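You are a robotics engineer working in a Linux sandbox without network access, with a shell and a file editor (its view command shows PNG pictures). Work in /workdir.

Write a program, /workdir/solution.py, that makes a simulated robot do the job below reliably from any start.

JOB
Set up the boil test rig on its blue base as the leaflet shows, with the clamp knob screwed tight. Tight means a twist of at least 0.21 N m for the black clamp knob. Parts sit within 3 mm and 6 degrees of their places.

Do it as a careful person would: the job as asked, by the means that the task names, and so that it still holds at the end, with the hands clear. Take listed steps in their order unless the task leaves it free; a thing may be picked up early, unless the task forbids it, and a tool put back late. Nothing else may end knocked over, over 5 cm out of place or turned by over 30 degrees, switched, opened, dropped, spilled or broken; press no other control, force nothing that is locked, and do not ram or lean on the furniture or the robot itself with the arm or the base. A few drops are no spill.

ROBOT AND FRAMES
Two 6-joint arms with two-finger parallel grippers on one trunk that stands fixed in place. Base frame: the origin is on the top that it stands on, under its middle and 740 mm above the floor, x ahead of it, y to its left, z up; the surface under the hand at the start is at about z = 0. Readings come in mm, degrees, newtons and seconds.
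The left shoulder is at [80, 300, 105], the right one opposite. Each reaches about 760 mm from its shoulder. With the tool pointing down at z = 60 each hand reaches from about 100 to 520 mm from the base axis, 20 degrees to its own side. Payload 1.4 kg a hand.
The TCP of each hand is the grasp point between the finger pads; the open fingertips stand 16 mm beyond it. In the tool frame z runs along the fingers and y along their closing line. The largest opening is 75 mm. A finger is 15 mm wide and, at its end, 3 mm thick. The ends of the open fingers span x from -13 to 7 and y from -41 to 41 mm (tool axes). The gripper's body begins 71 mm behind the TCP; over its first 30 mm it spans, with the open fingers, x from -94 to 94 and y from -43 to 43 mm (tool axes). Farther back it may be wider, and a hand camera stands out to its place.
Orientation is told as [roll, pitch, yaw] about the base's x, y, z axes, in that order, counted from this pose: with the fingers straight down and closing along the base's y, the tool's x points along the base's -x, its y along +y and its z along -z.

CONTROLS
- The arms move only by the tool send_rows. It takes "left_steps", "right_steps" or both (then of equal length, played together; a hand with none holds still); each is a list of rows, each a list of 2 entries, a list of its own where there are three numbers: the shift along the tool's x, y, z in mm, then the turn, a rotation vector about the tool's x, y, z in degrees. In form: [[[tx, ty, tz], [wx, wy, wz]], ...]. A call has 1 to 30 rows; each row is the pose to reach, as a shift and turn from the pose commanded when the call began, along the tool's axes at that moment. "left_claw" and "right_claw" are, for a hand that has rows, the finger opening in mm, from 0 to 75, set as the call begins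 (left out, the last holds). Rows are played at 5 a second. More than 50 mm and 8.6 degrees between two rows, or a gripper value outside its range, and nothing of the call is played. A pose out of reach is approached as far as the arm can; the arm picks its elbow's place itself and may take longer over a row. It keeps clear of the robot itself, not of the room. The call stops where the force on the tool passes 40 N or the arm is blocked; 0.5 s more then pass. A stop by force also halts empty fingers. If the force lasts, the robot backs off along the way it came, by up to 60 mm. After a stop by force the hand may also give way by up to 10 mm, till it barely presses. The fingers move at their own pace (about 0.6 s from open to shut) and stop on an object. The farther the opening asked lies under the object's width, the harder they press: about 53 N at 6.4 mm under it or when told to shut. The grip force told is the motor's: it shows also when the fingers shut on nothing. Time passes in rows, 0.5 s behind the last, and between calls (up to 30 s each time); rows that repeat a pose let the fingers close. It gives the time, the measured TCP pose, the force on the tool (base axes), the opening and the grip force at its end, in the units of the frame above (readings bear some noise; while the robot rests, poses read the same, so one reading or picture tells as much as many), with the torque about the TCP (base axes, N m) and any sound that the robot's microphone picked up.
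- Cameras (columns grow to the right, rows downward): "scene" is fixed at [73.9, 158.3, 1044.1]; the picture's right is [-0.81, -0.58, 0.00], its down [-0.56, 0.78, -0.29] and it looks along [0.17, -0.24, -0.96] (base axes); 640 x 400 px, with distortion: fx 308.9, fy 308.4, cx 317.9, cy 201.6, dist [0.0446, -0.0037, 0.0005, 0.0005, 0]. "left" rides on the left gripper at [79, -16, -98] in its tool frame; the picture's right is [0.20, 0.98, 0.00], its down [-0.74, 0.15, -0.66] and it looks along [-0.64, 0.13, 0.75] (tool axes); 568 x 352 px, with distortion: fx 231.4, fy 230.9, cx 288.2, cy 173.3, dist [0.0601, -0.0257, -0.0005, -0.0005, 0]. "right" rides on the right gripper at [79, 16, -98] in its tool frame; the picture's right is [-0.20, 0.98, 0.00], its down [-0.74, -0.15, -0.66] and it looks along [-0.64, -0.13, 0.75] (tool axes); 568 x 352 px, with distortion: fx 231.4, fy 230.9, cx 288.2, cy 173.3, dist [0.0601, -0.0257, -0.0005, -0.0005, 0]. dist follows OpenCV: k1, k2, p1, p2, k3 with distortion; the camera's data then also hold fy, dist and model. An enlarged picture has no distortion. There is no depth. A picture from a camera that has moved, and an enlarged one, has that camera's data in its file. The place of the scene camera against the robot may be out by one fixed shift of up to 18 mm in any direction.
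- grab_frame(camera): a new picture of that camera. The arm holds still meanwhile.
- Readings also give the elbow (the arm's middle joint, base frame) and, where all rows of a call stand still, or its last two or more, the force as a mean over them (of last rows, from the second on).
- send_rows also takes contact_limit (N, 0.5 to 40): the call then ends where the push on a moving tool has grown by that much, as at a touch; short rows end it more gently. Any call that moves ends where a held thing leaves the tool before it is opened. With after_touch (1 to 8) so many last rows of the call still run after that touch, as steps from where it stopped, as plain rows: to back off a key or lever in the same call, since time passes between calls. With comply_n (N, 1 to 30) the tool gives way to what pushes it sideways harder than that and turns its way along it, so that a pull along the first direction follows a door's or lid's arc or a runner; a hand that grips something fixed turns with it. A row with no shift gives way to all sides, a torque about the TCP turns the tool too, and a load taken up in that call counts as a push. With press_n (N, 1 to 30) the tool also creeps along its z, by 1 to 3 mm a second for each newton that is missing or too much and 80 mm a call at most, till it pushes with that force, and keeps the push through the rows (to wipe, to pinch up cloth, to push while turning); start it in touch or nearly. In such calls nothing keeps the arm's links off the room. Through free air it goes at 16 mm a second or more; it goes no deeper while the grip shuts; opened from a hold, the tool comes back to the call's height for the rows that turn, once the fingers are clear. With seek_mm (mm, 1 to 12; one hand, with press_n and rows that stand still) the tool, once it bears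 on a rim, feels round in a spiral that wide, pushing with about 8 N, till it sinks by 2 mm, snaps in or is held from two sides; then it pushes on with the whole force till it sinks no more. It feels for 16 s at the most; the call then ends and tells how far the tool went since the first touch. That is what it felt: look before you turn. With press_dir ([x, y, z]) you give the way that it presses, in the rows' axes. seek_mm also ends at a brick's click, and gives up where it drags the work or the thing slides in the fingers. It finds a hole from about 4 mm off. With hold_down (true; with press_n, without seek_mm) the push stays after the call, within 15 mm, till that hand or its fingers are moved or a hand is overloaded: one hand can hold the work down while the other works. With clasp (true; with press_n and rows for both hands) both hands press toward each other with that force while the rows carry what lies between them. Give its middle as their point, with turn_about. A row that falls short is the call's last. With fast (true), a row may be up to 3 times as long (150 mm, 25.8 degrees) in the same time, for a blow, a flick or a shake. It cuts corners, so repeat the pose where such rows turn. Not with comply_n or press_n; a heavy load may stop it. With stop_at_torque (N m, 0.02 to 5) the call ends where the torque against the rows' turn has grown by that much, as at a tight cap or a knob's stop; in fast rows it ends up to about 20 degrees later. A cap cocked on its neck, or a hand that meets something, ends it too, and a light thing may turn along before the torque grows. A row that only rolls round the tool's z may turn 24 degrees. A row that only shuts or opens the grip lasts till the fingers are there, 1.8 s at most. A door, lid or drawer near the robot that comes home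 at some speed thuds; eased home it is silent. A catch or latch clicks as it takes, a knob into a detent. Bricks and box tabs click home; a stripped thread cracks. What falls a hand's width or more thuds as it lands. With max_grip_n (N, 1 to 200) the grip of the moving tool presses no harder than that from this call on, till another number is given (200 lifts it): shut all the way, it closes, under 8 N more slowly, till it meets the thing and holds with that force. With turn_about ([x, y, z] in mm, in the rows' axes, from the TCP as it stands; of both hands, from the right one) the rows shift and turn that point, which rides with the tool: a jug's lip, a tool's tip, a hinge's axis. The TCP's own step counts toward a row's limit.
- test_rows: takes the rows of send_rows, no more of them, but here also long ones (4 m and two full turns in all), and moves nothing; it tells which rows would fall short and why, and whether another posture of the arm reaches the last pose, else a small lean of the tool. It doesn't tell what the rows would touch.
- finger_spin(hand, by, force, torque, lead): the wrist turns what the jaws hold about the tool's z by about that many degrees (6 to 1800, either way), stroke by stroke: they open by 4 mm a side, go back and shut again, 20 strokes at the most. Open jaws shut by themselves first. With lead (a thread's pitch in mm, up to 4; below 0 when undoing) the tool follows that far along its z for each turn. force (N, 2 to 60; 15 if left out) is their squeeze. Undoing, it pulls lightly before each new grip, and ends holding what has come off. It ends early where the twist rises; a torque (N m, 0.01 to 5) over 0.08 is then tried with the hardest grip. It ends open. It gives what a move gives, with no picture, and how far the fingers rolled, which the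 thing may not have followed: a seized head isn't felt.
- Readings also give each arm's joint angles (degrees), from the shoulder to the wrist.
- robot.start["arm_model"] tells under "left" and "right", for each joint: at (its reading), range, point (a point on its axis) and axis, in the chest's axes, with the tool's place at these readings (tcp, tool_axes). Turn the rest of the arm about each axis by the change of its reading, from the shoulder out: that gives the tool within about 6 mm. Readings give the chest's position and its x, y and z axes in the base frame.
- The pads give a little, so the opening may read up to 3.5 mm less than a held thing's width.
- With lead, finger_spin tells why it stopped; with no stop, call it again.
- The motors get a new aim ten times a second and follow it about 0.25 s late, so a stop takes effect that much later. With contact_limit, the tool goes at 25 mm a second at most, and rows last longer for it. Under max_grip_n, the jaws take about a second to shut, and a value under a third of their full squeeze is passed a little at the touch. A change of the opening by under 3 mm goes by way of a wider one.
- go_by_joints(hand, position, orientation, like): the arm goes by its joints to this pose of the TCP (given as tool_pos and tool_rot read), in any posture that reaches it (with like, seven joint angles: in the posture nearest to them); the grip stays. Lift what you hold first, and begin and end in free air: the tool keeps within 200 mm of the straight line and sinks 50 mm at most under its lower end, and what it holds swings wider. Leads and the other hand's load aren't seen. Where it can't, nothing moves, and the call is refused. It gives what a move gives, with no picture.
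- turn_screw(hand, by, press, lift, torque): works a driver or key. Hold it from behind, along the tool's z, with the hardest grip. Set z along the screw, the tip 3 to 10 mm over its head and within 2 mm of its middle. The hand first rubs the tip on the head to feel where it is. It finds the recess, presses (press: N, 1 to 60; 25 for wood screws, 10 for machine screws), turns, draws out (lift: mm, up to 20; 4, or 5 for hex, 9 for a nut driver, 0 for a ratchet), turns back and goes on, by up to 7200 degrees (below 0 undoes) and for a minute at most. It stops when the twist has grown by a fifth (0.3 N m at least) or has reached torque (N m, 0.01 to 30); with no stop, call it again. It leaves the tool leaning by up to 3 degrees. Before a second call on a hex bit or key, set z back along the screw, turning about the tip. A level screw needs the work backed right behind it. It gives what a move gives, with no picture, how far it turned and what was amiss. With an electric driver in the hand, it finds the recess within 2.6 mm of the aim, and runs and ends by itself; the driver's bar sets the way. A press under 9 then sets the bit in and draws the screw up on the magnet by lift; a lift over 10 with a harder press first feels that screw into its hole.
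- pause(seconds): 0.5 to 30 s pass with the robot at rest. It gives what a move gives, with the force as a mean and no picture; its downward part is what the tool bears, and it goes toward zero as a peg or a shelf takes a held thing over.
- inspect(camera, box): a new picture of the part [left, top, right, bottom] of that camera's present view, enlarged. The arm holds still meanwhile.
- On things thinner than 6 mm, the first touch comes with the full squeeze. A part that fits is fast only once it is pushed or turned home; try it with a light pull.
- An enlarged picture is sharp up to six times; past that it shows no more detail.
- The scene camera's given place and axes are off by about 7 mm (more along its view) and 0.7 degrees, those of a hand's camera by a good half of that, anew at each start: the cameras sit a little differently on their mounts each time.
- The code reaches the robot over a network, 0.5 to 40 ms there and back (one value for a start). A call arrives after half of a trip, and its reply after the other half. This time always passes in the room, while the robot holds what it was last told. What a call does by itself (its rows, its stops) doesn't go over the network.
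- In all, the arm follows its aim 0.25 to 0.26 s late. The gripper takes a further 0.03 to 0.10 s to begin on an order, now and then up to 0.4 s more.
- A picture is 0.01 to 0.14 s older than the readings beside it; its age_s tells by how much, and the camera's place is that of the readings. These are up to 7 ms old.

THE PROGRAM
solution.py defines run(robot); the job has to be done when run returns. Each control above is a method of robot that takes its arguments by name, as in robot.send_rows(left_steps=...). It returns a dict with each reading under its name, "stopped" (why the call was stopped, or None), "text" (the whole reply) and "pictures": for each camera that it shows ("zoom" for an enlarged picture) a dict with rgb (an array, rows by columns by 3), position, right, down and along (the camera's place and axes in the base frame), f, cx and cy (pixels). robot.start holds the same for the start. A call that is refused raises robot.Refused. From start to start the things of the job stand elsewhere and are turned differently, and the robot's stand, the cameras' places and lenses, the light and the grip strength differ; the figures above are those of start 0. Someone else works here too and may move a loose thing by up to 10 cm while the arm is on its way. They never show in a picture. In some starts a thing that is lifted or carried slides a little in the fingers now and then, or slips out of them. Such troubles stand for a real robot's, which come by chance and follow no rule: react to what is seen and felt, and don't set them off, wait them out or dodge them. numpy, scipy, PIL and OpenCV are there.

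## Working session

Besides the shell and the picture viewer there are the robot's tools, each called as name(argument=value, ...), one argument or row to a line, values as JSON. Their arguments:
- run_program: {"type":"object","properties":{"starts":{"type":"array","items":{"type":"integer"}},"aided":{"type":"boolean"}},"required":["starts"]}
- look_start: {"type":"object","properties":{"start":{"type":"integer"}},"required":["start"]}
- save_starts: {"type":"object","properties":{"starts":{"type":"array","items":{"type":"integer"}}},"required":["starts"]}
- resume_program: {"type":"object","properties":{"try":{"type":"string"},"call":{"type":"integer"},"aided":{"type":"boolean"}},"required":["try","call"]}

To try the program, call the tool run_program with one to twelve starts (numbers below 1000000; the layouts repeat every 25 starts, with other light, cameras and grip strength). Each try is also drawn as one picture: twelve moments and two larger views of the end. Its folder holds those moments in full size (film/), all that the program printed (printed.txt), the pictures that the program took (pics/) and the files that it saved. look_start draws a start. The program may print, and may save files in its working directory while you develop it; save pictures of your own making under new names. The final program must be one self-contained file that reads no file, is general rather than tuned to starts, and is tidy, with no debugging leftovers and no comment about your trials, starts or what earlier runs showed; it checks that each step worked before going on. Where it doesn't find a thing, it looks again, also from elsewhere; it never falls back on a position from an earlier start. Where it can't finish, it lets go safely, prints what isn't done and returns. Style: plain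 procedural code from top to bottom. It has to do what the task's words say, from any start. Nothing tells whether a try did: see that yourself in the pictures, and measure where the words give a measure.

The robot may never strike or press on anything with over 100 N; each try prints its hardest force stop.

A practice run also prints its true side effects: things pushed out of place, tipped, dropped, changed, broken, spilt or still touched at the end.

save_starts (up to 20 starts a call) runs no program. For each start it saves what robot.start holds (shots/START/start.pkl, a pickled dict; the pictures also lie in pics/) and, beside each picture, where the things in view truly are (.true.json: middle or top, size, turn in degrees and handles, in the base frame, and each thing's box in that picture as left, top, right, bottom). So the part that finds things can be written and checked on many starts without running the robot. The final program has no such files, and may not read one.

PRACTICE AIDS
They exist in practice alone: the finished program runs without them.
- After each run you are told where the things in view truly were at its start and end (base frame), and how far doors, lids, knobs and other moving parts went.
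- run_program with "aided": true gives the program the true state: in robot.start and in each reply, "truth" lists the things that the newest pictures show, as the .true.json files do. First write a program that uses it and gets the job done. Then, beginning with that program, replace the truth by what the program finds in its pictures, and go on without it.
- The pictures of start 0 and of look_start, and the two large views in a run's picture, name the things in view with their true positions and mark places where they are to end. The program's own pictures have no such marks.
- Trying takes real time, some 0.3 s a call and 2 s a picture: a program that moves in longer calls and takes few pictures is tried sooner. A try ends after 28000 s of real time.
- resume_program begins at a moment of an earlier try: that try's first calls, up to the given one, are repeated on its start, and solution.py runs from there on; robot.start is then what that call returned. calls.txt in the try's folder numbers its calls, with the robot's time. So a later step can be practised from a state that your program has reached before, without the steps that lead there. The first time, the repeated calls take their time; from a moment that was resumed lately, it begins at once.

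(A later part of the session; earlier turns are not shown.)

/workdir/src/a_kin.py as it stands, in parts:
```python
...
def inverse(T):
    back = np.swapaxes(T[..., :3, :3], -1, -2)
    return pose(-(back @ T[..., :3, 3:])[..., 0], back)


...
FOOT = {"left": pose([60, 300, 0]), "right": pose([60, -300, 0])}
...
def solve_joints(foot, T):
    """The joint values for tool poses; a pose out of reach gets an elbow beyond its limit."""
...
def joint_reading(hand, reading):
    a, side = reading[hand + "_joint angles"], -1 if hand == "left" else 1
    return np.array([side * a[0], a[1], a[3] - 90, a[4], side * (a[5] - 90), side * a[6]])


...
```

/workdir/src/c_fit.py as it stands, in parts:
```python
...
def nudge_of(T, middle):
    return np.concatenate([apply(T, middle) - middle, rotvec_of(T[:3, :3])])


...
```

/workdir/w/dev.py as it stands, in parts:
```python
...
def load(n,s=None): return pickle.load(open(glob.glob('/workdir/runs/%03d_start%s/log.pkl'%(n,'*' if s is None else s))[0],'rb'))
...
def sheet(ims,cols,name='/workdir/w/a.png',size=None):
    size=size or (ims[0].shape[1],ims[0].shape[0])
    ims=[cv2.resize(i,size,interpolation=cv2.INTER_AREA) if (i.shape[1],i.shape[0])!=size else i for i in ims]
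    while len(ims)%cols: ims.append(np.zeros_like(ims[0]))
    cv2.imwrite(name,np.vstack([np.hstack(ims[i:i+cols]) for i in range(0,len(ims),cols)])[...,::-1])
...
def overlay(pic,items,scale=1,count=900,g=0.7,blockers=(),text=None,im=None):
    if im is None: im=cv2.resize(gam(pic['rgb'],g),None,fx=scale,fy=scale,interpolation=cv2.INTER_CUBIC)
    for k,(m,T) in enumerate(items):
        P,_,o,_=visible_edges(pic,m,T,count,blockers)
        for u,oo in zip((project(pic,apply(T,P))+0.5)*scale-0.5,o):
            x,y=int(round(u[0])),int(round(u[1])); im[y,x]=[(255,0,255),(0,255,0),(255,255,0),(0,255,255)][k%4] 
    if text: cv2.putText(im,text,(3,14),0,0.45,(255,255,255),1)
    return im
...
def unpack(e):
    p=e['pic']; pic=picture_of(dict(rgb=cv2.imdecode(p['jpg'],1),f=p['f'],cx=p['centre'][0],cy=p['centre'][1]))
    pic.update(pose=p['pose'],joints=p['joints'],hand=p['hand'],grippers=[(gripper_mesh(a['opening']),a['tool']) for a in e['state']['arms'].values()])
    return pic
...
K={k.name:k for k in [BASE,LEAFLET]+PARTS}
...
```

```bash
cd /workdir && cat src/j_hand.py exp/log.py exp/wrap.py exp/e12.py w/dev.py
```

```text
# ---------------------------------------------------------------- watching closely
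# A track is what is known of one shape's pose: the pose and the information on it, kept up from picture to picture.

def new_track(shape, T, point, mm, degrees):
    """A track that is loose by so much along and about the axes of T's frame, at this point of that frame."""
    R, lever = T[:3, :3], point - apply(T, shape["middle"])
    rows = np.block([[R, np.radians(np.cross(R.T, lever)).T], [0 * R, R]])
    return Record(shape=shape, pose=T, known=rows.T @ held_by(mm, degrees) @ rows, share=0.0, in_view=0.0)


def refit(track, sights, mm, count=400):
    """Bring the track up to these sights, seeking its edges within about so many millimetres."""
    pic, C, _ = sights[0]
    per_mm = pic["f"] / norm(apply(track.pose, track.shape["middle"]) - C[:3, 3])
    reach = np.geomspace(max(mm * per_mm, 3), max(0.45 * per_mm, 2), 4)
    fit = fit_pose(track.shape, track.pose, sights, track.known, reach, count)
    track.share, track.in_view = fit.share, fit.in_view
    if fit.share > SEEN:
        track.pose = fit.pose
        track.known = np.linalg.inv(np.linalg.inv(track.known + fit.told) + np.linalg.inv(held_by(0.4, 0.25)))
    return fit.share > SEEN


SEEN = 0.5


def box_around(kind, T, margin):
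    skin = apply(T, kind.skin)
    return corners_around((skin.min(0) + skin.max(0)) / 2, np.ptp(skin, axis=0) / 2 + margin)


def held_sight(job, arm, pic):
    """A picture's sight of what the hand holds, in the tool's frame."""
    back = inverse(tool_pose(job, arm))
    return pic, back @ pic["pose"], [(shape, back @ T) for shape, T in sight_of(job, pic, arm.load)[2]]


def rig_track(job, arm):
    """A track of the base with all that is seated on it, as loose as the arm's readings are."""
    back = inverse(job.base.pose)
    solids = [placed(back @ t.pose, solid) for t in job.things if t.seated and t.kind is not LEAFLET for solid in t.kind.solids]
    return new_track(mesh(*solids), job.base.pose, tool_pose(job, arm)[:3, 3], 2.0, 0.35)


def watch_rig(job, arm, rig, pics):
    seated = [thing for thing in job.things if thing.seated]
    if arm.load:
        arm.load.pose = tool_pose(job, arm) @ arm.hold
    refit(rig, [sight_of(job, pic, *seated) for pic in pics], 3.5, 1500)


# ---------------------------------------------------------------- taking and setting down

def pinch_height(job, arm):
    return apply(tool_pose(job, arm), PINCH)[2]


def lead_of(job, arm):
    """How far the aim lies below the hand; it grows as the hand presses down."""
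    return np.diff(apply(chain(arm.foot, np.array([arm.aim, read_joints(job, arm)]))[-1], PINCH)[:, 2])[0]


def set_claw(job, arm, opening):
    play(job, arm, np.array([arm.aim] * 2), opening)


def lift(job, arm, T):
    if not glide(job, arm, T, 14.0):
        glide(job, arm, T, 14.0)


def check_hold(job, arm):
    """Raise trouble if what the hand held has left it."""
    if arm.load and opening_of(job, arm) < arm.held_width - 3:
        thing, arm.load = arm.load, None
        job.things.remove(thing)
        job.last_place = apply(tool_pose(job, arm), PINCH)
        raise Trouble(f"the {thing.kind.name} slipped out of the fingers")


def take(job, thing, plan):
    """Come down on the thing, following it in the pictures, and lift it."""
    arm, kind, up = plan.arm, thing.kind, upward(plan.tool)
    tool_on_part, planned = inverse(thing.pose) @ plan.tool, plan.tool
    go_home(job, other_arm(job, arm))
    travel(job, arm, solve_joints(arm.foot, shifted(planned, BENCH_RISES[0] * up)), plan.width + TAKE_GAP)
    tilt = 1.0 if abs(wrap(angle_between(thing.pose[:3, 2], Z), 90)) < 3 and len(leanings(job, thing.pose[:3, 3], kind.radius)) == 1 else 5.0
    track = new_track(kind.shape, thing.pose, apply(thing.pose, kind.middle), (4, 4, 2), (tilt, tilt, 6))
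    try:
        for rise in (28, 17, 11):
            pic = look(job, arm, box_around(kind, thing.pose, 12))
            seen = refit(track, [sight_of(job, pic, thing)], 5 if rise > 20 else 2.5)
            keep('take', n=pic['n'], kind=kind.name, rise=rise, before=thing.pose, pose=track.pose, share=track.share, in_view=track.in_view)
            if not seen and track.in_view > 0.3:
                job.things.remove(thing)
                raise Trouble(f"the {kind.name} is not where it was")
            thing.pose = track.pose
            if max(np.divide(gap(thing.pose @ tool_on_part, planned), (10, 10))) > 1:
                raise Trouble(f"the {kind.name} lies otherwise than planned")
            glide(job, arm, shifted(thing.pose @ tool_on_part, rise * up), 10.0)
        for rise in (7.5, 4.5, 2, 0):
            glide(job, arm, shifted(thing.pose @ tool_on_part, rise * up))
        set_claw(job, arm, 0)
        keep('grip', kind=kind.name, width=plan.width, opening=opening_of(job, arm), off=nudge_of(inverse(thing.pose @ tool_on_part) @ tool_pose(job, arm), PINCH), state=state(job))
        if not -4.5 < opening_of(job, arm) - plan.width < 2.5:
            set_claw(job, arm, plan.width + TAKE_GAP)
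            raise Trouble(f"the fingers missed the {kind.name}")
        arm.load, arm.hold, arm.held_width, thing.held = thing, inverse(tool_pose(job, arm)) @ thing.pose, opening_of(job, arm), True
        arm.hold[1, 3] -= (arm.hold @ np.append(apply(tool_on_part, PINCH), 1))[1]
        arm.grip_width = plan.width
    finally:
        lift(job, arm, shifted(planned, BENCH_RISES[0] * up))
    check_hold(job, arm)


def watch_hold(job, arm, track, pic):
    seen = refit(track, [held_sight(job, arm, pic)], 3.5)
    keep('hold', n=pic['n'], kind=arm.load.kind.name, before=arm.hold, pose=track.pose, share=track.share, in_view=track.in_view)
    arm.hold = track.pose
    return seen


def hold_track(arm):
    return new_track(arm.load.kind.shape, arm.hold, PINCH, (1.5, 0.5, 1.5), (1.5, 4, 2))


def lower(job, arm, T, rises, push=5.0):
    """Step down through the rises over the tool pose T till something holds the hand up; tells the rise that is left."""
    start, goal = lead_of(job, arm), apply(T, PINCH)[2]
    for rise, steer in rises:
        now = tool_pose(job, arm)
        aim = shifted(T, rise * Z) if steer else shifted(now, (goal + rise - pinch_height(job, arm)) * Z)
        done = glide(job, arm, aim, 6.0)
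        keep('lower', rise=rise, off=apply(tool_pose(job, arm), PINCH) - apply(T, PINCH), rot=rotvec_of(tool_pose(job, arm)[:3, :3] @ T[:3, :3].T), lead=lead_of(job, arm) - start, force=job.reading[arm.hand + "_wrist_force"], stopped=job.reading["stopped"])
        check_hold(job, arm)
        if not done or lead_of(job, arm) - start > push:
            break
    return pinch_height(job, arm) - goal, max(lead_of(job, arm) - start, 0)


def let_go(job, arm, pressed):
    """Take the push off, and open the fingers just enough."""
    if pressed > 2:
        glide(job, arm, shifted(tool_pose(job, arm), (pressed - 2) * Z))
    thing = arm.load
    thing.pose, thing.held, arm.load = tool_pose(job, arm) @ arm.hold, False, None
    set_claw(job, arm, arm.grip_width + RELEASE_GAP)
    return thing


def set_down(job, arm, tool):
    """Put what the hand holds on the bench, with the tool at about that pose."""
    hover = shifted(tool, BENCH_RISES[0] * Z)
    travel(job, arm, solve_joints(arm.foot, hover))
    try:
        _, pressed = lower(job, arm, tool, [(rise, True) for rise in (20, 9, 5, 2, -1, -3, -5)], 3.0)
        let_go(job, arm, pressed)
        set_claw(job, arm, arm.grip_width + TAKE_GAP)
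    finally:
        lift(job, arm, hover)


def seat(job, arm, step, tool, drop):
    """Bring what the hand holds over its seat, line it up by the pictures, and put it in; the tool ends at about that pose."""
    thing, kind = arm.load, arm.load.kind
    alike = inverse(seat_of(job, step)) @ tool @ arm.hold
    hover = shifted(tool, (step.entry + 26) * Z)
    travel(job, arm, solve_joints(arm.foot, hover))
    check_hold(job, arm)
    rig, hold = rig_track(job, arm), hold_track(arm)

    def goal():
        return rig.pose @ inverse(job.base.pose) @ seat_of(job, step) @ alike

    try:
        for rise in (step.entry + 15, step.entry + 8, step.entry + 5.5):
            now = tool_pose(job, arm) @ arm.hold
            pics = [look(job, arm, np.vstack([box_around(kind, now, 8), box_around(kind, shifted(now, -30 * Z), 14)])), look(job, arm)]
            watch_hold(job, arm, hold, pics[0])
            watch_rig(job, arm, rig, pics)
            keep('rig', n=pics[0]['n'], pose=rig.pose, share=rig.share, in_view=rig.in_view, goal=goal(), off=apply(rig.pose @ inverse(job.base.pose), now[:3, 3]) - now[:3, 3])
            glide(job, arm, shifted(goal() @ inverse(arm.hold), rise * Z), 6.0)
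        steered = [(step.entry - depth, True) for depth in (-3, -0.5, 2, 4.5) if step.entry - depth > drop + 1]
        plain = [(rise, False) for rise in (drop + 6, drop + 3, drop) if rise < steered[-1][0] - 1.5]
        home = [(rise, False) for rise in (-1.5, -2.5, -3.5) if drop == 0]
        left, pressed = lower(job, arm, goal() @ inverse(arm.hold), steered + plain + home)
        print(f"   {kind.name}: left {left:.1f} of {drop}, pressed {pressed:.1f}")
        if left > drop + 2.5:
            raise Trouble(f"the {kind.name} stopped {left:.0f} mm short of its seat")
        let_go(job, arm, pressed)
        thing.pose = seat_of(job, step) @ alike
        lift(job, arm, shifted(tool_pose(job, arm), 22 * Z))
        pics = [look(job, arm, box_around(kind, thing.pose, 25)), look(job, arm)]
        watch_rig(job, arm, rig, pics)
        part = new_track(kind.shape, goal(), goal()[:3, 3], 2.0, 3.0)
        seen = refit(part, [sight_of(job, pics[0], thing)], 3)
        off = nudge_of(inverse(goal()) @ part.pose, kind.middle)
        keep('seated', n=pics[0]['n'], kind=kind.name, pose=part.pose, share=part.share, in_view=part.in_view, off=off, rig=rig.pose)
        print(f"   seen {part.share:.2f} off {np.round(off, 1)}")
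        thing.seated, step.thing = True, thing
    finally:
        lift(job, arm, hover)


def deliver(job, arm, step):
    """Take what the hand holds to its seat or, if this hold won't do for that, to a stop on the bench."""
    thing = arm.load
    watch_hold(job, arm, hold_track(arm), look(job, arm, box_around(thing.kind, tool_pose(job, arm) @ arm.hold, 10)))
    holds = Record(tools=inverse(arm.hold)[None], widths=np.array([arm.grip_width]), costs=np.zeros(1))
    ways = ways_to_seat(job, arm, thing, holds, step)
    if ways.costs[0] < np.inf and (job.direct or ways.costs[0] < REGRIP_COST):
        return seat(job, arm, step, ways.tools[0], ways.left[0])
    job.stops = job.stops or rate_stops(job, thing, {a: ways_to_seat(job, a, thing, holds_of(a, thing.kind), step).costs for a in job.arms.values()})
    tool = best_stop(job, arm, thing, holds)[2]
    if tool is None:
        raise Trouble(f"there is no place to set the {thing.kind.name} down")
    set_down(job, arm, tool)


# ---------------------------------------------------------------- the job

def inspect_at(job, place):
    """Look closely from above at what lies at this place."""
    def liking(arm, q, eyes):
        ways = eyes - place
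        return np.minimum(elevation(ways), 68) / 10 - np.abs(np.linalg.norm(ways, axis=1) - 260) / 60

    points = corners_around(place, (55, 55, 0))
    nearest = min(loose(job), key=lambda thing: norm(apply(thing.pose, thing.kind.middle) - place), default=None)
    scan(job, take_view(job, best_views(job, list(job.arms.values()), points, liking, nearest, checks=12)))


def locate(job, kind):
    """The loose things of this kind that were seen just now; looks near, then everywhere, then from other sides."""
    if kind is SCREEN and loose(job, kind):
        return loose(job, kind)
    for side in (0 * X, 0 * X, Y, -Y, X):
        for thing in loose(job, kind):
            job.last_place = apply(thing.pose, kind.middle)
            inspect_at(job, job.last_place)
            found = [t for t in loose(job, kind) if norm(t.pose[:3, 3] - job.last_place) < 140]
            if found:
                return found
        spots = bench_spots(job)
        if job.last_place is not None:
            spots, job.last_place = spots[np.linalg.norm(spots - job.last_place, axis=1) < 200], None
        survey(job, spots, lambda: loose(job, kind), side)
    raise Trouble(f"the {kind.name} was not found")


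def fetch(job, step):
    plans = []
    for thing in locate(job, step.kind):
        try:
            plans.append((plan_take(job, thing, step), thing, job.stops))
        except Trouble as trouble:
            print(trouble)
    if not plans:
        raise Trouble(f"the {step.kind.name} is out of reach")
    plan, thing, job.stops = min(plans, key=lambda entry: entry[0].cost)
    job.direct = plan.direct
    print(f"{job.reading['time']:.0f} s {step.kind.name} {plan.arm.hand} cost {plan.cost:.1f} direct {plan.direct}")
    take(job, thing, plan)


def mount(job, step):
    for _ in range(10):
        try:
            holder = [arm for arm in job.arms.values() if arm.load]
            deliver(job, holder[0], step) if holder else fetch(job, step)
        except Trouble as trouble:
            print("  !", trouble)
        if step.thing:
            return
    raise Trouble(f"the {step.kind.name} could not be put in place")


def get_ready(job):
    raise_hands(job)
    first = find_base(job)
    park_arms(job)
    for arm in (first, other_arm(job, first)):
        calibrate(job, arm)
    find_leaflet(job)
    for T in HOLDERS:
        new_thing(job, SCREEN, job.base.pose @ T)
    wanted = [step.kind for step in LEAFLET_STEPS]
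    survey(job, bench_spots(job), lambda: all(len(loose(job, kind)) >= wanted.count(kind) for kind in wanted))

# ---- development logging (not part of the final program)
import pickle, time, traceback, os
np.set_printoptions(precision=2,suppress=True,linewidth=200)
LOG=[]
def keep(tag,**kw): LOG.append(dict(tag=tag,**kw))
def pack(pic):
    p={k:v for k,v in pic.items() if k in('f','centre','size','pose','joints')}
    p['jpg']=cv2.imencode('.jpg',pic['rgb'],[cv2.IMWRITE_JPEG_QUALITY,97,cv2.IMWRITE_JPEG_SAMPLING_FACTOR,cv2.IMWRITE_JPEG_SAMPLING_FACTOR_444])[1]; p['hand']=pic['arm'].hand
    return p
def state(job):
    return dict(time=job.reading['time'],things=[(t.kind.name,t.pose,t.held,t.seated) for t in job.things],
      arms={h:dict(error=a.error,given_mount=a.given_mount,tool=tool_pose(job,a),opening=opening_of(job,a),hold=a.hold,aim=a.aim,load=a.load and job.things.index(a.load)) for h,a in job.arms.items()})
_look=look
def look(job,arm,*a,**k):
    import sys
    p=_look(job,arm,*a,**k); keep('pic',by=sys._getframe(1).f_code.co_name,pic=pack(p),state=state(job),reading={k:v for k,v in job.reading.items() if k not in('text','pictures')}); p['n']=len(LOG)-1; return p
def save(): pickle.dump(LOG,open('log.pkl','wb'))
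def run(robot):
    try: run2(robot)
    finally: save()
def run2(robot):
    job=new_job(robot); get_ready(job)
    print(job.reading['time'],job.base.pose[:2,3],len(loose(job)))
    for st in LEAFLET_STEPS[:NSTEPS]:
        mount(job,st)
    for a in job.arms.values(): go_home(job,a)
    keep('end',state=state(job))
NSTEPS=5
import sys,glob,pickle,time,os
for _f in sorted(glob.glob('/workdir/src/[a-y]_*.py')): exec(compile(open(_f).read(),_f,'exec'))
np.set_printoptions(precision=2,suppress=True,linewidth=200)
def load(n,s=None): return pickle.load(open(glob.glob('/workdir/runs/%03d_start%s/log.pkl'%(n,'*' if s is None else s))[0],'rb'))
def shot(e):
    c,p=list(e['pictures'].items())[0]; p=dict(p); p['rgb']=cv2.imdecode(p['rgb'],1); return p
def campose(p): return pose(p['position'],Rotation.from_matrix(np.array([p['right'],p['down'],p['along']]).T).as_matrix())
def sheet(ims,cols,name='/workdir/w/a.png',size=None):
    size=size or (ims[0].shape[1],ims[0].shape[0])
    ims=[cv2.resize(i,size,interpolation=cv2.INTER_AREA) if (i.shape[1],i.shape[0])!=size else i for i in ims]
    while len(ims)%cols: ims.append(np.zeros_like(ims[0]))
    cv2.imwrite(name,np.vstack([np.hstack(ims[i:i+cols]) for i in range(0,len(ims),cols)])[...,::-1])
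def gam(im,g=0.6): return (255*(im/255.)**g).astype(np.uint8)
def overlay(pic,items,scale=1,count=900,g=0.7,blockers=(),text=None,im=None):
    if im is None: im=cv2.resize(gam(pic['rgb'],g),None,fx=scale,fy=scale,interpolation=cv2.INTER_CUBIC)
    for k,(m,T) in enumerate(items):
        P,_,o,_=visible_edges(pic,m,T,count,blockers)
        for u,oo in zip((project(pic,apply(T,P))+0.5)*scale-0.5,o):
            x,y=int(round(u[0])),int(round(u[1])); im[y,x]=[(255,0,255),(0,255,0),(255,255,0),(0,255,255)][k%4] 
    if text: cv2.putText(im,text,(3,14),0,0.45,(255,255,255),1)
    return im
def edge_samples(shape,eye,count,sharp=0.85):
    front=(shape["N"]@eye>shape["D"])[shape["sides"]]; outline=front[:,0]!=front[:,1]
    use=np.flatnonzero(outline|(front[:,0]&shape["fold"]))
    a,b=shape["V"][shape["ends"][use]].transpose(1,0,2)
    length=np.linalg.norm(np.cross(b-a,unit(a-eye)),axis=1)+1e-9; total=np.cumsum(length)
    spots=(np.arange(count)+0.5)*total[-1]/count; k=np.searchsorted(total,spots); t=(total[k]-spots)/length[k]
    P=b[k]-t[:,None]*(b-a)[k]; seen=~hidden(shape,eye,P)
    return shape['ends'][use][k][seen],t[seen],P[seen],unit(b-a)[k][seen]
def fit_shape(build,par,free,views,reach=(6,4,3,2,1.5,1.5),count=900,sig=1.5,pp=None):
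    """views: list of [T_cam_obj,[pics],blockers]; par dict; updates in place"""
    p0=dict(par)
    for px in reach:
        m=build(par); dV=[]
        for k in free: dV.append((build({**par,k:par[k]+0.01})['V']-m['V'])/0.01)
        dV=np.array(dV); n=len(free); D=[]
        for v in views:
            T=v[0]; rows=[]
            for pic in v[1]:
                e,t,P,W=edge_samples(m,inverse(T)[:3,3],count); keep=in_frame(pic,apply(T,P))
                for o,To in (v[2] if len(v)>2 else []):
                    b=inverse(To); keep&=~hidden(o,b[:3,3],apply(b@T,P))
                if keep.sum()<5: continue
                e,t,P,W=e[keep],t[keep],P[keep],W[keep]
                uv,ac,al=edge_normals(pic,T,P,W); J=motion_rows(pic,T,P,ac,m['middle'])
                dP=dV[:,e[:,1]]*(1-t)[None,:,None]+dV[:,e[:,0]]*t[None,:,None]
                rows.append((J,np.einsum('kni,ni->nk',dP,J[:,:3]),*edge_candidates(pic,uv,ac,al,math.ceil(max(1.5*px,4)))))
            D.append([np.concatenate(x) for x in zip(*rows)] if rows else None)
        x=np.zeros(n+6*len(views))
        for sp in px*np.array([.8,.8,.65,.5,.5,.5]):
            H=np.eye(len(x))*1e-2; g=np.zeros(len(x)); H[:n,:n]=np.eye(n)/sig**2; g[:n]=-(np.array([par[k]-p0[k] for k in free])+x[:n])/sig**2
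            for i,d in enumerate(D):
                if d is None: continue
                idx=np.r_[0:n,n+6*i:n+6*i+6]; J=np.hstack([d[1],d[0]])
                miss,tr=match(d[2],d[3],J@x[idx],sp); w=tr/(3*max(sp,1)**2)
                H[np.ix_(idx,idx)]+=J.T@(J*w[:,None]); g[idx]+=J.T@(w*miss)
                if pp is not None: H[np.ix_(idx[n:],idx[n:])]+=pp; g[idx[n:]]-=pp@x[idx[n:]]
            x+=np.linalg.solve(H,g)
        for i,k in enumerate(free): par[k]+=x[i]
        for i,v in enumerate(views): v[0]=v[0]@nudge(x[n+6*i:n+6*i+6],m['middle'])
    sd=np.sqrt(np.diag(np.linalg.inv(H)))
    print(' '.join('%s=%.2f(%.2f)'%(k,par[k],s) for k,s in zip(free,sd)))
def swing(pic,T,mid,duv):
    v=apply(T,mid); w=v+np.r_[duv*v[2]/pic['f'],0]; ax=np.cross(unit(v),unit(w))
    return pose(R=turn(np.degrees(ax)))@T
def rough(pic,m,T,px=70,sights=None,prior=None,most=3,shrink=3,reach=(16,10,5,2.5)):
    best=None
    for sc,d in best_shifts(pic,m,T,px,shrink,most):
        r=fit_pose(m,swing(pic,T,m['middle'],d),sights or [(pic,np.eye(4),[])],held_by(15,4) if prior is None else prior,reach)
        if best is None or r[1]>best[1]: best=r
    return best
def joints_of(hand, reading):
    a = reading[hand + "_joint angles"]; m = {'left':-1,'right':1}[hand]
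    return np.array([m * a[0], a[1], a[3] - 90, a[4], m * (a[5] - 90), m * a[6]])
def unpack(e):
    p=e['pic']; pic=picture_of(dict(rgb=cv2.imdecode(p['jpg'],1),f=p['f'],cx=p['centre'][0],cy=p['centre'][1]))
    pic.update(pose=p['pose'],joints=p['joints'],hand=p['hand'],grippers=[(gripper_mesh(a['opening']),a['tool']) for a in e['state']['arms'].values()])
    return pic
class Fake:
    """kinematic stand-in"""
    def __init__(s,n):
        s.start=pickle.load(open(f'/workdir/shots/{n}/start.pkl','rb')); s.r={k:v for k,v in s.start.items() if k!='pictures'}; s.calls=0
    def send_rows(s,**k):
        for h in HANDS:
            if h+'_steps' in k:
                T0=tool_reading(h,s.r); prev=T0; assert len(k[h+'_steps'])<=30
                for t,w in k[h+'_steps']:
                    T=T0@pose(t,turn(w)); g=gap(prev,T); assert g[0]<50 and g[1]<8.6,g; prev=T
                s.r=dict(s.r); s.r[h+'_tool_pos']=T[:3,3]; s.r[h+'_tool_rot']=Rotation.from_matrix(T[:3,:3]@TOOL_DOWN).as_euler('xyz',degrees=True)
                q=solve_joints(FOOT[h],T); m=-1 if h=='left' else 1; s.r[h+'_joint angles']=[m*q[0],q[1],0,q[2]+90,q[3],m*q[4]+90,m*q[5]]
                if h+'_claw' in k: s.r[h+'_grip_width']=k[h+'_claw']
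                s.r['time']+=0.2*len(k[h+'_steps'])+.55
        s.r['stopped']=None; return s.r
    def pause(s,seconds): s.r['time']+=seconds; return s.r
    def inspect(s,camera,box): return {'pictures':{'zoom':s.start['pictures'][camera]}}
def use(f): exec(open(f).read().split('\nif __name__')[0],globals())
import json
NAMES={'round heat tile':'heat tile','brass test burner':'burner','white wick roll':'wick','copper simmer ring':'simmer ring','black spacer':'spacer','red pot ring':'pot ring','small test pot':'pot','cork lid':'lid','orange probe bung':'bung','green probe arm':'probe arm','dial thermometer':'thermometer','draft screen':'draft screen','black clamp knob':'knob'}
def truth(s):
    out={}
    for k in range(s%25,30,25):
      for f in glob.glob(f'/workdir/shots/{k}/pics/000_*.true.json'):
        for t in json.load(open(f))['things']:
            if t['name'] in NAMES and not any(o['name']==t['name'] and norm(np.subtract(o['centre'],t['centre']))<8 for o in out.values()): out[len(out)]=t
    return [dict(t,kind=NAMES[t['name']],centre=np.array(t['centre'])) for t in out.values()]
def mosaic(e):
    """one big picture from the tiles"""
    p=e['pic']; k=3; big=np.zeros((352*k,568*k,3),np.uint8); f=p['f']*k; c=(p['centre']+.5)*k-.5
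    for t in e['tiles']:
        im=cv2.imdecode(t['jpg'],1); s=f/t['f']; M=np.array([[s,0,c[0]-s*t['centre'][0]],[0,s,c[1]-s*t['centre'][1]]])
        w=cv2.warpAffine(im,M,(568*k,352*k),flags=cv2.INTER_CUBIC,borderMode=cv2.BORDER_REPLICATE)
        m=cv2.dilate(cv2.warpAffine(np.ones(im.shape[:2],np.uint8),M,(568*k,352*k),flags=cv2.INTER_NEAREST),np.ones((3,3)))>0
        ref=cv2.resize(cv2.imdecode(p['jpg'],1),(568*k,352*k)); g=ref[m].mean(0)/w[m].mean(0)
        big[m]=np.clip(w[m]*g,0,255)
    return dict(rgb=big,f=f,centre=c)
def crop(big,box):
    l,t,r,b=np.array(box)*3.; s=568/(r-l)
    M=np.array([[s,0,-s*(l-.5)-.5],[0,s,-s*(t-.5)-.5]])
    return dict(rgb=cv2.warpAffine(big['rgb'],M,(568,352),flags=cv2.INTER_CUBIC,borderMode=cv2.BORDER_REPLICATE),f=big['f']*s,cx=s*big['centre'][0]+M[0,2],cy=s*big['centre'][1]+M[1,2])
STARTS18=[0,2,5,9,10,11,12,14,16,18,21,23]
def job_at(s,e,known=True):
    """a job in the state of log entry e"""
    st=pickle.load(open(f'/workdir/shots/{s%25}/start.pkl','rb')); job=Record(reading=e['reading'],arms={},dice=np.random.default_rng(0))
    for h,a in e['state']['arms'].items():
        arm=Record(hand=h,error=a['error'],given_mount=a['given_mount'],load=None,hold=None); arm.foot=FOOT[h]; job.arms[h]=arm
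    K={k.name:k for k in [BASE,LEAFLET]+PARTS}
    job.things=[Record(kind=K[n],pose=T,held=hd,seated=sd) for n,T,hd,sd in e['state']['things'] if T is not None]
    job.base,job.leaflet=job.things[:2]
    return job
PARTS=[st.kind for st in LEAFLET_STEPS]
K={k.name:k for k in [BASE,LEAFLET]+PARTS}
def emulate(job,e):
    """make look() cut its pictures from the mosaic of this log entry"""
    big=[]; wide=unpack(e); arm=job.arms[wide['hand']]; arm.lens={k:wide[k] for k in('f','centre','size')}; arm.bulge=0
    def inspect(camera,box):
        if box[2]-box[0]>560: return {'pictures':{'zoom':dict(rgb=wide['rgb'],f=wide['f'],cx=wide['centre'][0],cy=wide['centre'][1])}}
        if not big: big.append(mosaic(e))
        return {'pictures':{'zoom':crop(big[0],box)}}
    job.robot=Record(inspect=inspect); return arm
```

```bash
cd /workdir && cat runs/021_start0/printed.txt runs/021_start5/printed.txt; tail -30 runs/021_start5/calls.txt; cat > w/v30.py <<'E'
exec(open('dev.py').read())
for s in (0,5):
    L=load(21,s)
    for i,e in enumerate(L):
        if e['tag'] in('take','hold','rig','seated'):
            d={k:v for k,v in e.items() if k in('kind','rise','share','in_view','off','n')}
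            if 'before' in e: d['moved']=nudge_of(inverse(e['before'])@e['pose'],np.zeros(3))
            print(s,i,e['tag'],d)
        if e['tag'] in('grip','lower'): print(s,i,e['tag'],{k:v for k,v in e.items() if k not in('state','tag')})
E
cd w && python v30.py
```

```text
218.4 [ 314.4  -120.97] 15
222 s heat tile left cost 2.6 direct True
  ! the heat tile is not where it was
237 s heat tile left cost 2.7 direct True
  ! the heat tile is not where it was
250 s heat tile left cost 2.7 direct True
  ! the heat tile is not where it was
263 s heat tile left cost 2.6 direct True
  ! the heat tile is not where it was
278 s heat tile left cost 2.7 direct True
  ! the heat tile is not where it was
295 s heat tile left cost 2.7 direct True
  ! the heat tile is not where it was
311 s heat tile left cost 2.6 direct True
  ! the heat tile is not where it was
325 s heat tile left cost 2.7 direct True
  ! the heat tile is not where it was
339 s heat tile left cost 2.6 direct True
  ! the heat tile is not where it was
352 s heat tile left cost 2.7 direct True
  ! the heat tile is not where it was
Traceback (most recent call last):
  File "solution.py", line 1785, in run
    try: run2(robot)
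         ~~~~^^^^^^^
  File "solution.py", line 1791, in run2
    mount(job,st)
    ~~~~~^^^^^^^^
  File "solution.py", line 1752, in mount
    raise Trouble(f"the {step.kind.name} could not be put in place")
<run_path>.Trouble: the heat tile could not be put in place
158.9 [314.65  81.65] 15
168 s heat tile left cost 2.7 direct True
   heat tile: left -0.8 of 0.0, pressed 7.5
   seen 0.74 off [-0.1  0.2  0.6 -0.1 -0.2 -0.5]
206 s burner left cost 3.4 direct True
  ! the fingers missed the burner
  ! no place to look from
  ! no place to look from
  ! no place to look from
  ! no place to look from
  ! no place to look from
  ! no place to look from
  ! no place to look from
  ! no place to look from
  ! no place to look from
Traceback (most recent call last):
  File "solution.py", line 1785, in run
    try: run2(robot)
         ~~~~^^^^^^^
  File "solution.py", line 1791, in run2
    mount(job,st)
    ~~~~~^^^^^^^^
  File "solution.py", line 1752, in mount
    raise Trouble(f"the {step.kind.name} could not be put in place")
<run_path>.Trouble: the burner could not be put in place
191 281.2 s send_rows
192 284.9 s send_rows
193 289.4 s send_rows
194 295.9 s send_rows
195 298.2 s send_rows
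196 304.8 s send_rows
197 306.1 s send_rows
198 309.1 s send_rows
199 313.3 s send_rows
200 317.1 s send_rows
201 321.3 s send_rows
202 325.8 s send_rows
203 326.6 s send_rows
204 328.6 s send_rows
205 329.3 s send_rows
206 330.4 s send_rows
207 331.5 s send_rows
208 333.0 s send_rows
209 334.4 s send_rows
210 335.2 s send_rows
211 336.1 s send_rows
212 338.0 s send_rows
213 340.0 s send_rows
214 340.9 s send_rows
215 341.6 s send_rows
216 342.4 s send_rows
217 346.4 s send_rows
218 349.5 s send_rows
219 350.2 s send_rows
220 353.6 s send_rows
0 77 take {'n': 76, 'kind': 'heat tile', 'rise': 28, 'share': np.float64(0.4321252987975616), 'in_view': np.float64(1.0), 'moved': array([0., 0., 0., 0., 0., 0.])}
0 87 take {'n': 86, 'kind': 'heat tile', 'rise': 28, 'share': np.float64(0.4279489441265312), 'in_view': np.float64(1.0), 'moved': array([0., 0., 0., 0., 0., 0.])}
0 96 take {'n': 95, 'kind': 'heat tile', 'rise': 28, 'share': np.float64(0.43805896181976645), 'in_view': np.float64(1.0), 'moved': array([0., 0., 0., 0., 0., 0.])}
0 105 take {'n': 104, 'kind': 'heat tile', 'rise': 28, 'share': np.float64(0.4254108614149668), 'in_view': np.float64(1.0), 'moved': array([0., 0., 0., 0., 0., 0.])}
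0 112 take {'n': 111, 'kind': 'heat tile', 'rise': 28, 'share': np.float64(0.44007311971627006), 'in_view': np.float64(1.0), 'moved': array([0., 0., 0., 0., 0., 0.])}
0 120 take {'n': 119, 'kind': 'heat tile', 'rise': 28, 'share': np.float64(0.41609499922272886), 'in_view': np.float64(1.0), 'moved': array([0., 0., 0., 0., 0., 0.])}
0 130 take {'n': 129, 'kind': 'heat tile', 'rise': 28, 'share': np.float64(0.4200388072408967), 'in_view': np.float64(1.0), 'moved': array([0., 0., 0., 0., 0., 0.])}
0 140 take {'n': 139, 'kind': 'heat tile', 'rise': 28, 'share': np.float64(0.42895829757487597), 'in_view': np.float64(1.0), 'moved': array([0., 0., 0., 0., 0., 0.])}
0 149 take {'n': 148, 'kind': 'heat tile', 'rise': 28, 'share': np.float64(0.4312038182757373), 'in_view': np.float64(1.0), 'moved': array([0., 0., 0., 0., 0., 0.])}
0 158 take {'n': 157, 'kind': 'heat tile', 'rise': 28, 'share': np.float64(0.42551752763232076), 'in_view': np.float64(1.0), 'moved': array([0., 0., 0., 0., 0., 0.])}
5 60 take {'n': 59, 'kind': 'heat tile', 'rise': 28, 'share': np.float64(0.6094711281273787), 'in_view': np.float64(1.0), 'moved': array([ 1.11, -1.07,  0.14,  0.27,  1.69,  1.51])}
5 62 take {'n': 61, 'kind': 'heat tile', 'rise': 17, 'share': np.float64(0.5967215599864562), 'in_view': np.float64(1.0), 'moved': array([0.3 , 0.05, 0.48, 0.07, 0.3 , 0.31])}
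5 64 take {'n': 63, 'kind': 'heat tile', 'rise': 11, 'share': np.float64(0.5858625820116402), 'in_view': np.float64(1.0), 'moved': array([ 0.09, -0.45,  0.27, -0.02,  0.15, -0.19])}
5 65 grip {'kind': 'heat tile', 'width': np.int64(56), 'opening': 54.1, 'off': array([-0.77,  0.64, -0.62, -0.32, -0.06, -0.68])}
5 67 hold {'n': 66, 'kind': 'heat tile', 'share': np.float64(0.5637101232024884), 'in_view': np.float64(0.945054945054945), 'moved': array([ 0.17, -0.4 ,  0.73, -0.21,  0.15, -0.06])}
5 70 hold {'n': 68, 'kind': 'heat tile', 'share': np.float64(0.6356571623178211), 'in_view': np.float64(0.9505494505494505), 'moved': array([-0.29, -0.1 ,  0.17, -0.01,  0.07, -0.17])}
5 71 rig {'n': 68, 'share': np.float64(0.7851142994025933), 'in_view': np.float64(0.5647709320695102), 'off': array([ 0.81, -0.26,  1.69])}
5 74 hold {'n': 72, 'kind': 'heat tile', 'share': np.float64(0.6654123248044129), 'in_view': np.float64(0.9505494505494505), 'moved': array([-0.06, -0.  ,  0.06, -0.01, -0.07, -0.19])}
5 75 rig {'n': 72, 'share': np.float64(0.7772303129660123), 'in_view': np.float64(0.5748218527315915), 'off': array([ 0.24, -0.37,  1.17])}
5 78 hold {'n': 76, 'kind': 'heat tile', 'share': np.float64(0.6762760813915806), 'in_view': np.float64(0.9505494505494505), 'moved': array([ 0.  , -0.02,  0.04, -0.03, -0.06, -0.17])}
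5 79 rig {'n': 76, 'share': np.float64(0.7528162638117131), 'in_view': np.float64(0.5882818685669042), 'off': array([ 0.19, -0.92,  1.14])}
5 80 lower {'rise': 7, 'off': array([0.47, 0.04, 7.18]), 'rot': array([ 0.19, -0.31,  0.49]), 'lead': np.float64(-0.8924905984205012), 'force': [1.3, -0.9, 0.0], 'stopped': None}
5 81 lower {'rise': 4.5, 'off': array([-0.6 ,  0.85,  3.8 ]), 'rot': array([ 0.4 , -0.3 , -0.38]), 'lead': np.float64(-0.530446195980943), 'force': [0.9, -1.6, -0.4], 'stopped': None}
5 82 lower {'rise': 2, 'off': array([ 0.49, -0.59,  2.47]), 'rot': array([ 0.26, -0.53, -0.68]), 'lead': np.float64(-0.039328173435414726), 'force': [-0.2, -0.7, -0.3], 'stopped': None}
5 83 lower {'rise': np.float64(0.0), 'off': array([-0.2 ,  0.71,  0.64]), 'rot': array([ 0.45, -0.3 , -0.58]), 'lead': np.float64(0.5885427749110193), 'force': [0.8, -0.1, 3.8], 'stopped': None}
5 84 lower {'rise': -1.5, 'off': array([-0.21,  0.  ,  0.66]), 'rot': array([ 0.39, -0.38, -0.68]), 'lead': np.float64(2.7608359084401854), 'force': [-0.6, 0.9, 8.7], 'stopped': None}
5 85 lower {'rise': -2.5, 'off': array([-0.36,  0.53, -0.51]), 'rot': array([ 0.27, -0.39, -0.69]), 'lead': np.float64(4.757534448136319), 'force': [-0.7, 0.6, 16.3], 'stopped': None}
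5 86 lower {'rise': -3.5, 'off': array([-0.48, -0.09, -0.81]), 'rot': array([ 0.15, -0.54, -0.79]), 'lead': np.float64(7.4675947321732785), 'force': [-2.7, 2.1, 22.2], 'stopped': None}
5 89 seated {'n': 87, 'kind': 'heat tile', 'share': np.float64(0.7416394714451365), 'in_view': np.float64(1.0), 'off': array([-0.14,  0.24,  0.63, -0.14, -0.19, -0.46])}
5 93 take {'n': 92, 'kind': 'burner', 'rise': 28, 'share': np.float64(0.6146937079726785), 'in_view': np.float64(1.0), 'moved': array([ 0.13, -1.72,  0.1 , -0.05,  0.39,  1.15])}
5 95 take {'n': 94, 'kind': 'burner', 'rise': 17, 'share': np.float64(0.6248718668791975), 'in_view': np.float64(1.0), 'moved': array([ 0.48,  0.45,  0.1 ,  0.04, -0.01,  0.28])}
5 97 take {'n': 96, 'kind': 'burner', 'rise': 11, 'share': np.float64(0.6221436329652562), 'in_view': np.float64(1.0), 'moved': array([ 0.19, -0.18, -0.06,  0.  ,  0.02,  0.27])}
5 98 grip {'kind': 'burner', 'width': np.int64(40), 'opening': 0.0, 'off': array([-23.64, -21.31, -35.71,   4.57,  -5.81,   0.75])}
```

```bash
cd /workdir && sed -n 95,200p runs/021_start5/calls.txt | head -120; cat > w/v31.py <<'E'
exec(open('dev.py').read())
ims=[]
for s,idx in ((0,(77,)),(5,(60,64,78,89,93,97))):
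    L=load(21,s)
    for i in idx:
        e=L[i]; p=L[e['n']]; pic=unpack(p)
        T=e['pose']
        if e['tag']=='hold': T=p['state']['arms'][pic['hand']]['tool']@T
        ims.append(overlay(pic,[(K[e['kind']].shape,inverse(pic['pose'])@T)],1,text=f"{s} {i} {e['tag']}"))
sheet(ims,3)
E
cd w && python v31.py
```

```text
95 149.8 s send_rows
96 153.6 s send_rows
97 153.6 s inspect
98 153.7 s inspect
99 154.2 s inspect
100 154.6 s inspect
101 158.9 s send_rows
102 158.9 s inspect
103 159.1 s inspect
104 159.5 s inspect
105 164.5 s send_rows
106 168.2 s send_rows
107 168.2 s inspect
108 168.4 s inspect
109 173.4 s send_rows
110 173.4 s inspect
111 174.4 s send_rows
112 174.4 s inspect
113 175.4 s send_rows
114 175.4 s inspect
115 176.2 s send_rows
116 176.9 s send_rows
117 177.6 s send_rows
118 178.3 s send_rows
119 179.1 s send_rows
120 180.7 s send_rows
121 182.2 s send_rows
122 182.2 s inspect
123 185.4 s send_rows
124 185.5 s inspect
125 185.5 s inspect
126 186.5 s send_rows
127 186.5 s inspect
128 186.6 s inspect
129 187.6 s send_rows
130 187.6 s inspect
131 187.6 s inspect
132 188.4 s send_rows
133 189.3 s send_rows
134 190.0 s send_rows
135 190.7 s send_rows
136 191.5 s send_rows
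137 192.2 s send_rows
138 192.9 s send_rows
139 193.7 s send_rows
140 194.4 s send_rows
141 196.8 s send_rows
142 197.7 s send_rows
143 197.7 s inspect
144 197.8 s inspect
145 198.7 s send_rows
146 201.9 s send_rows
147 206.4 s send_rows
148 206.5 s inspect
149 206.6 s inspect
150 212.0 s send_rows
151 214.4 s send_rows
152 214.4 s inspect
153 215.4 s send_rows
154 215.4 s inspect
155 216.2 s send_rows
156 216.2 s inspect
157 216.9 s send_rows
158 217.7 s send_rows
159 218.4 s send_rows
160 219.2 s send_rows
161 220.3 s send_rows
162 221.4 s send_rows
163 222.7 s send_rows
164 223.9 s send_rows
165 227.1 s send_rows
166 228.3 s send_rows
167 229.1 s send_rows
168 232.0 s send_rows
169 232.7 s send_rows
170 233.7 s send_rows
171 234.8 s send_rows
172 236.0 s send_rows
173 236.9 s send_rows
174 237.7 s send_rows
175 243.7 s send_rows
176 250.3 s send_rows
177 251.7 s send_rows
178 252.4 s send_rows
179 253.7 s send_rows
180 255.0 s send_rows
181 255.7 s send_rows
182 256.4 s send_rows
183 257.3 s send_rows
184 258.0 s send_rows
185 264.4 s send_rows
186 268.6 s send_rows
187 270.5 s send_rows
188 272.2 s send_rows
189 276.0 s send_rows
190 277.9 s send_rows
191 281.2 s send_rows
192 284.9 s send_rows
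193 289.4 s send_rows
194 295.9 s send_rows
195 298.2 s send_rows
196 304.8 s send_rows
197 306.1 s send_rows
198 309.1 s send_rows
199 313.3 s send_rows
200 317.1 s send_rows
```

View /workdir/w/a.png

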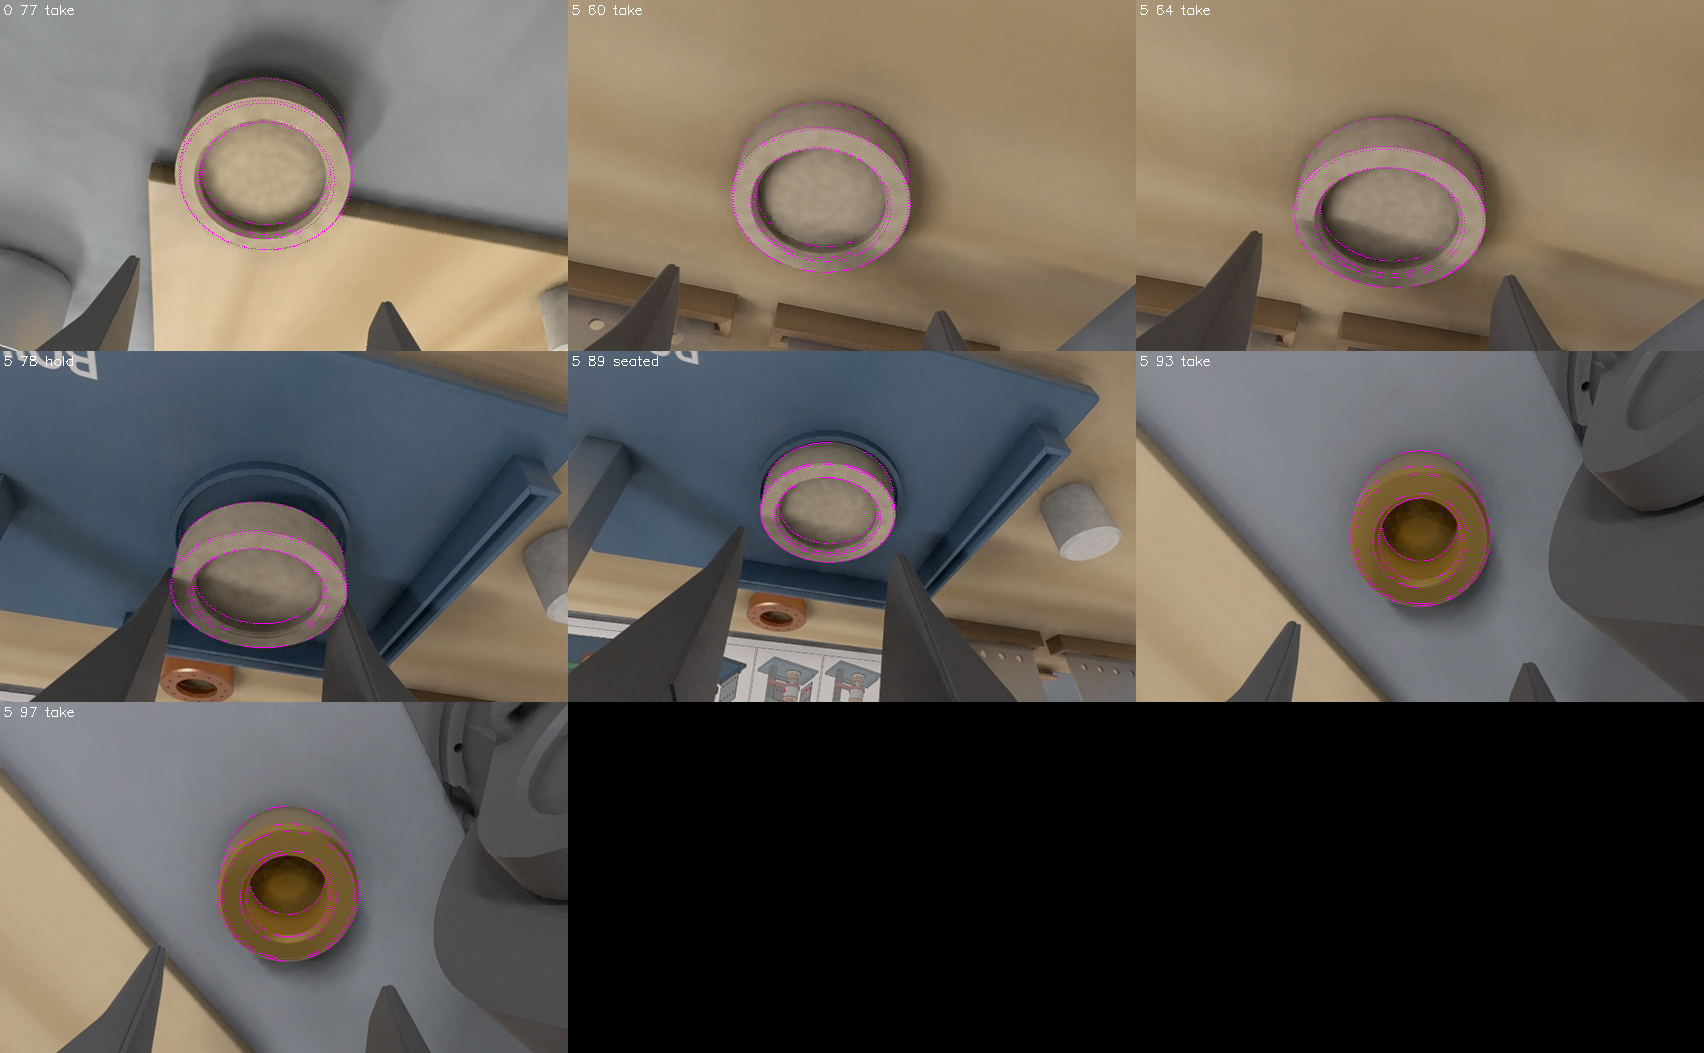

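```bash
cd /workdir && ls runs/021_start5 runs/021_start5/film; cat > w/v31.py <<'E'
exec(open('dev.py').read())
L=load(21,5)
for i in range(90,len(L)):
    e=L[i]
    if 'state' in e:
        a=e['state']['arms']['left']; 
        print(i,e['tag'],e['state']['time'],a['tool'][:3,3],solve_joints(FOOT['left'],a['tool']),a['aim'], e.get('reading',{}).get('left_wrist_force'),e.get('reading',{}).get('stopped'), joint_reading('left',e['reading']) if 'reading' in e else '')
E
cd w && python v31.py
```

```text
runs/021_start5:
calls.txt
film
film.png
log.pkl
pics
printed.txt
solution.py

runs/021_start5/film:
00_0s.png
01_17s.png
02_44s.png
03_69s.png
04_91s.png
05_114s.png
06_150s.png
07_178s.png
08_212s.png
09_250s.png
10_317s.png
11_354s.png
90 pic 206.4 [247.07 403.51 280.5 ] [ 28.61 -35.98  11.87  65.92  -0.68  -0.86] [ 27.44 -36.13  11.93  65.87  -1.41   0.26] [-0.8, -0.6, -0.2] None [ 27.1 -36.1  11.8  65.8  -2.1  -0.6]
91 pic 206.4 [247.07 403.51 280.5 ] [ 28.61 -35.98  11.87  65.92  -0.68  -0.86] [ 27.44 -36.13  11.93  65.87  -1.41   0.26] [-0.8, -0.6, -0.2] None [ 27.1 -36.1  11.8  65.8  -2.1  -0.6]
92 pic 214.4 [156.57 303.29  78.47] [ 17.34 -27.51  46.86  74.49   2.52 -24.65] [ 15.72 -26.99  48.92  75.25   3.44 -26.62] [0.5, 0.3, 1.0] None [ 16.4 -27.7  47.   74.6   2.5 -24.6]
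94 pic 215.4 [154.98 299.21  68.65] [ 16.64 -27.21  49.15  72.59   2.89 -26.45] [ 14.8  -25.31  54.34  70.42   4.49 -30.04] [-0.8, 1.7, 1.9] None [ 15.7 -27.4  49.3  72.7   2.9 -26.4]
96 pic 216.2 [155.83 299.01  67.94] [ 16.63 -27.11  49.25  72.3    2.99 -26.66] [ 14.83 -23.1   59.57  65.84   5.1  -31.71] [-0.8, 0.2, 0.5] None [ 15.7 -27.3  49.4  72.4   3.  -26.6]
98 grip 221.4 [181.93 298.86  59.6 ] [ 16.05 -25.21  49.54  65.69   4.73 -28.75] [ 15.15  -7.28  86.5   27.61   7.75 -40.17] None None 
```

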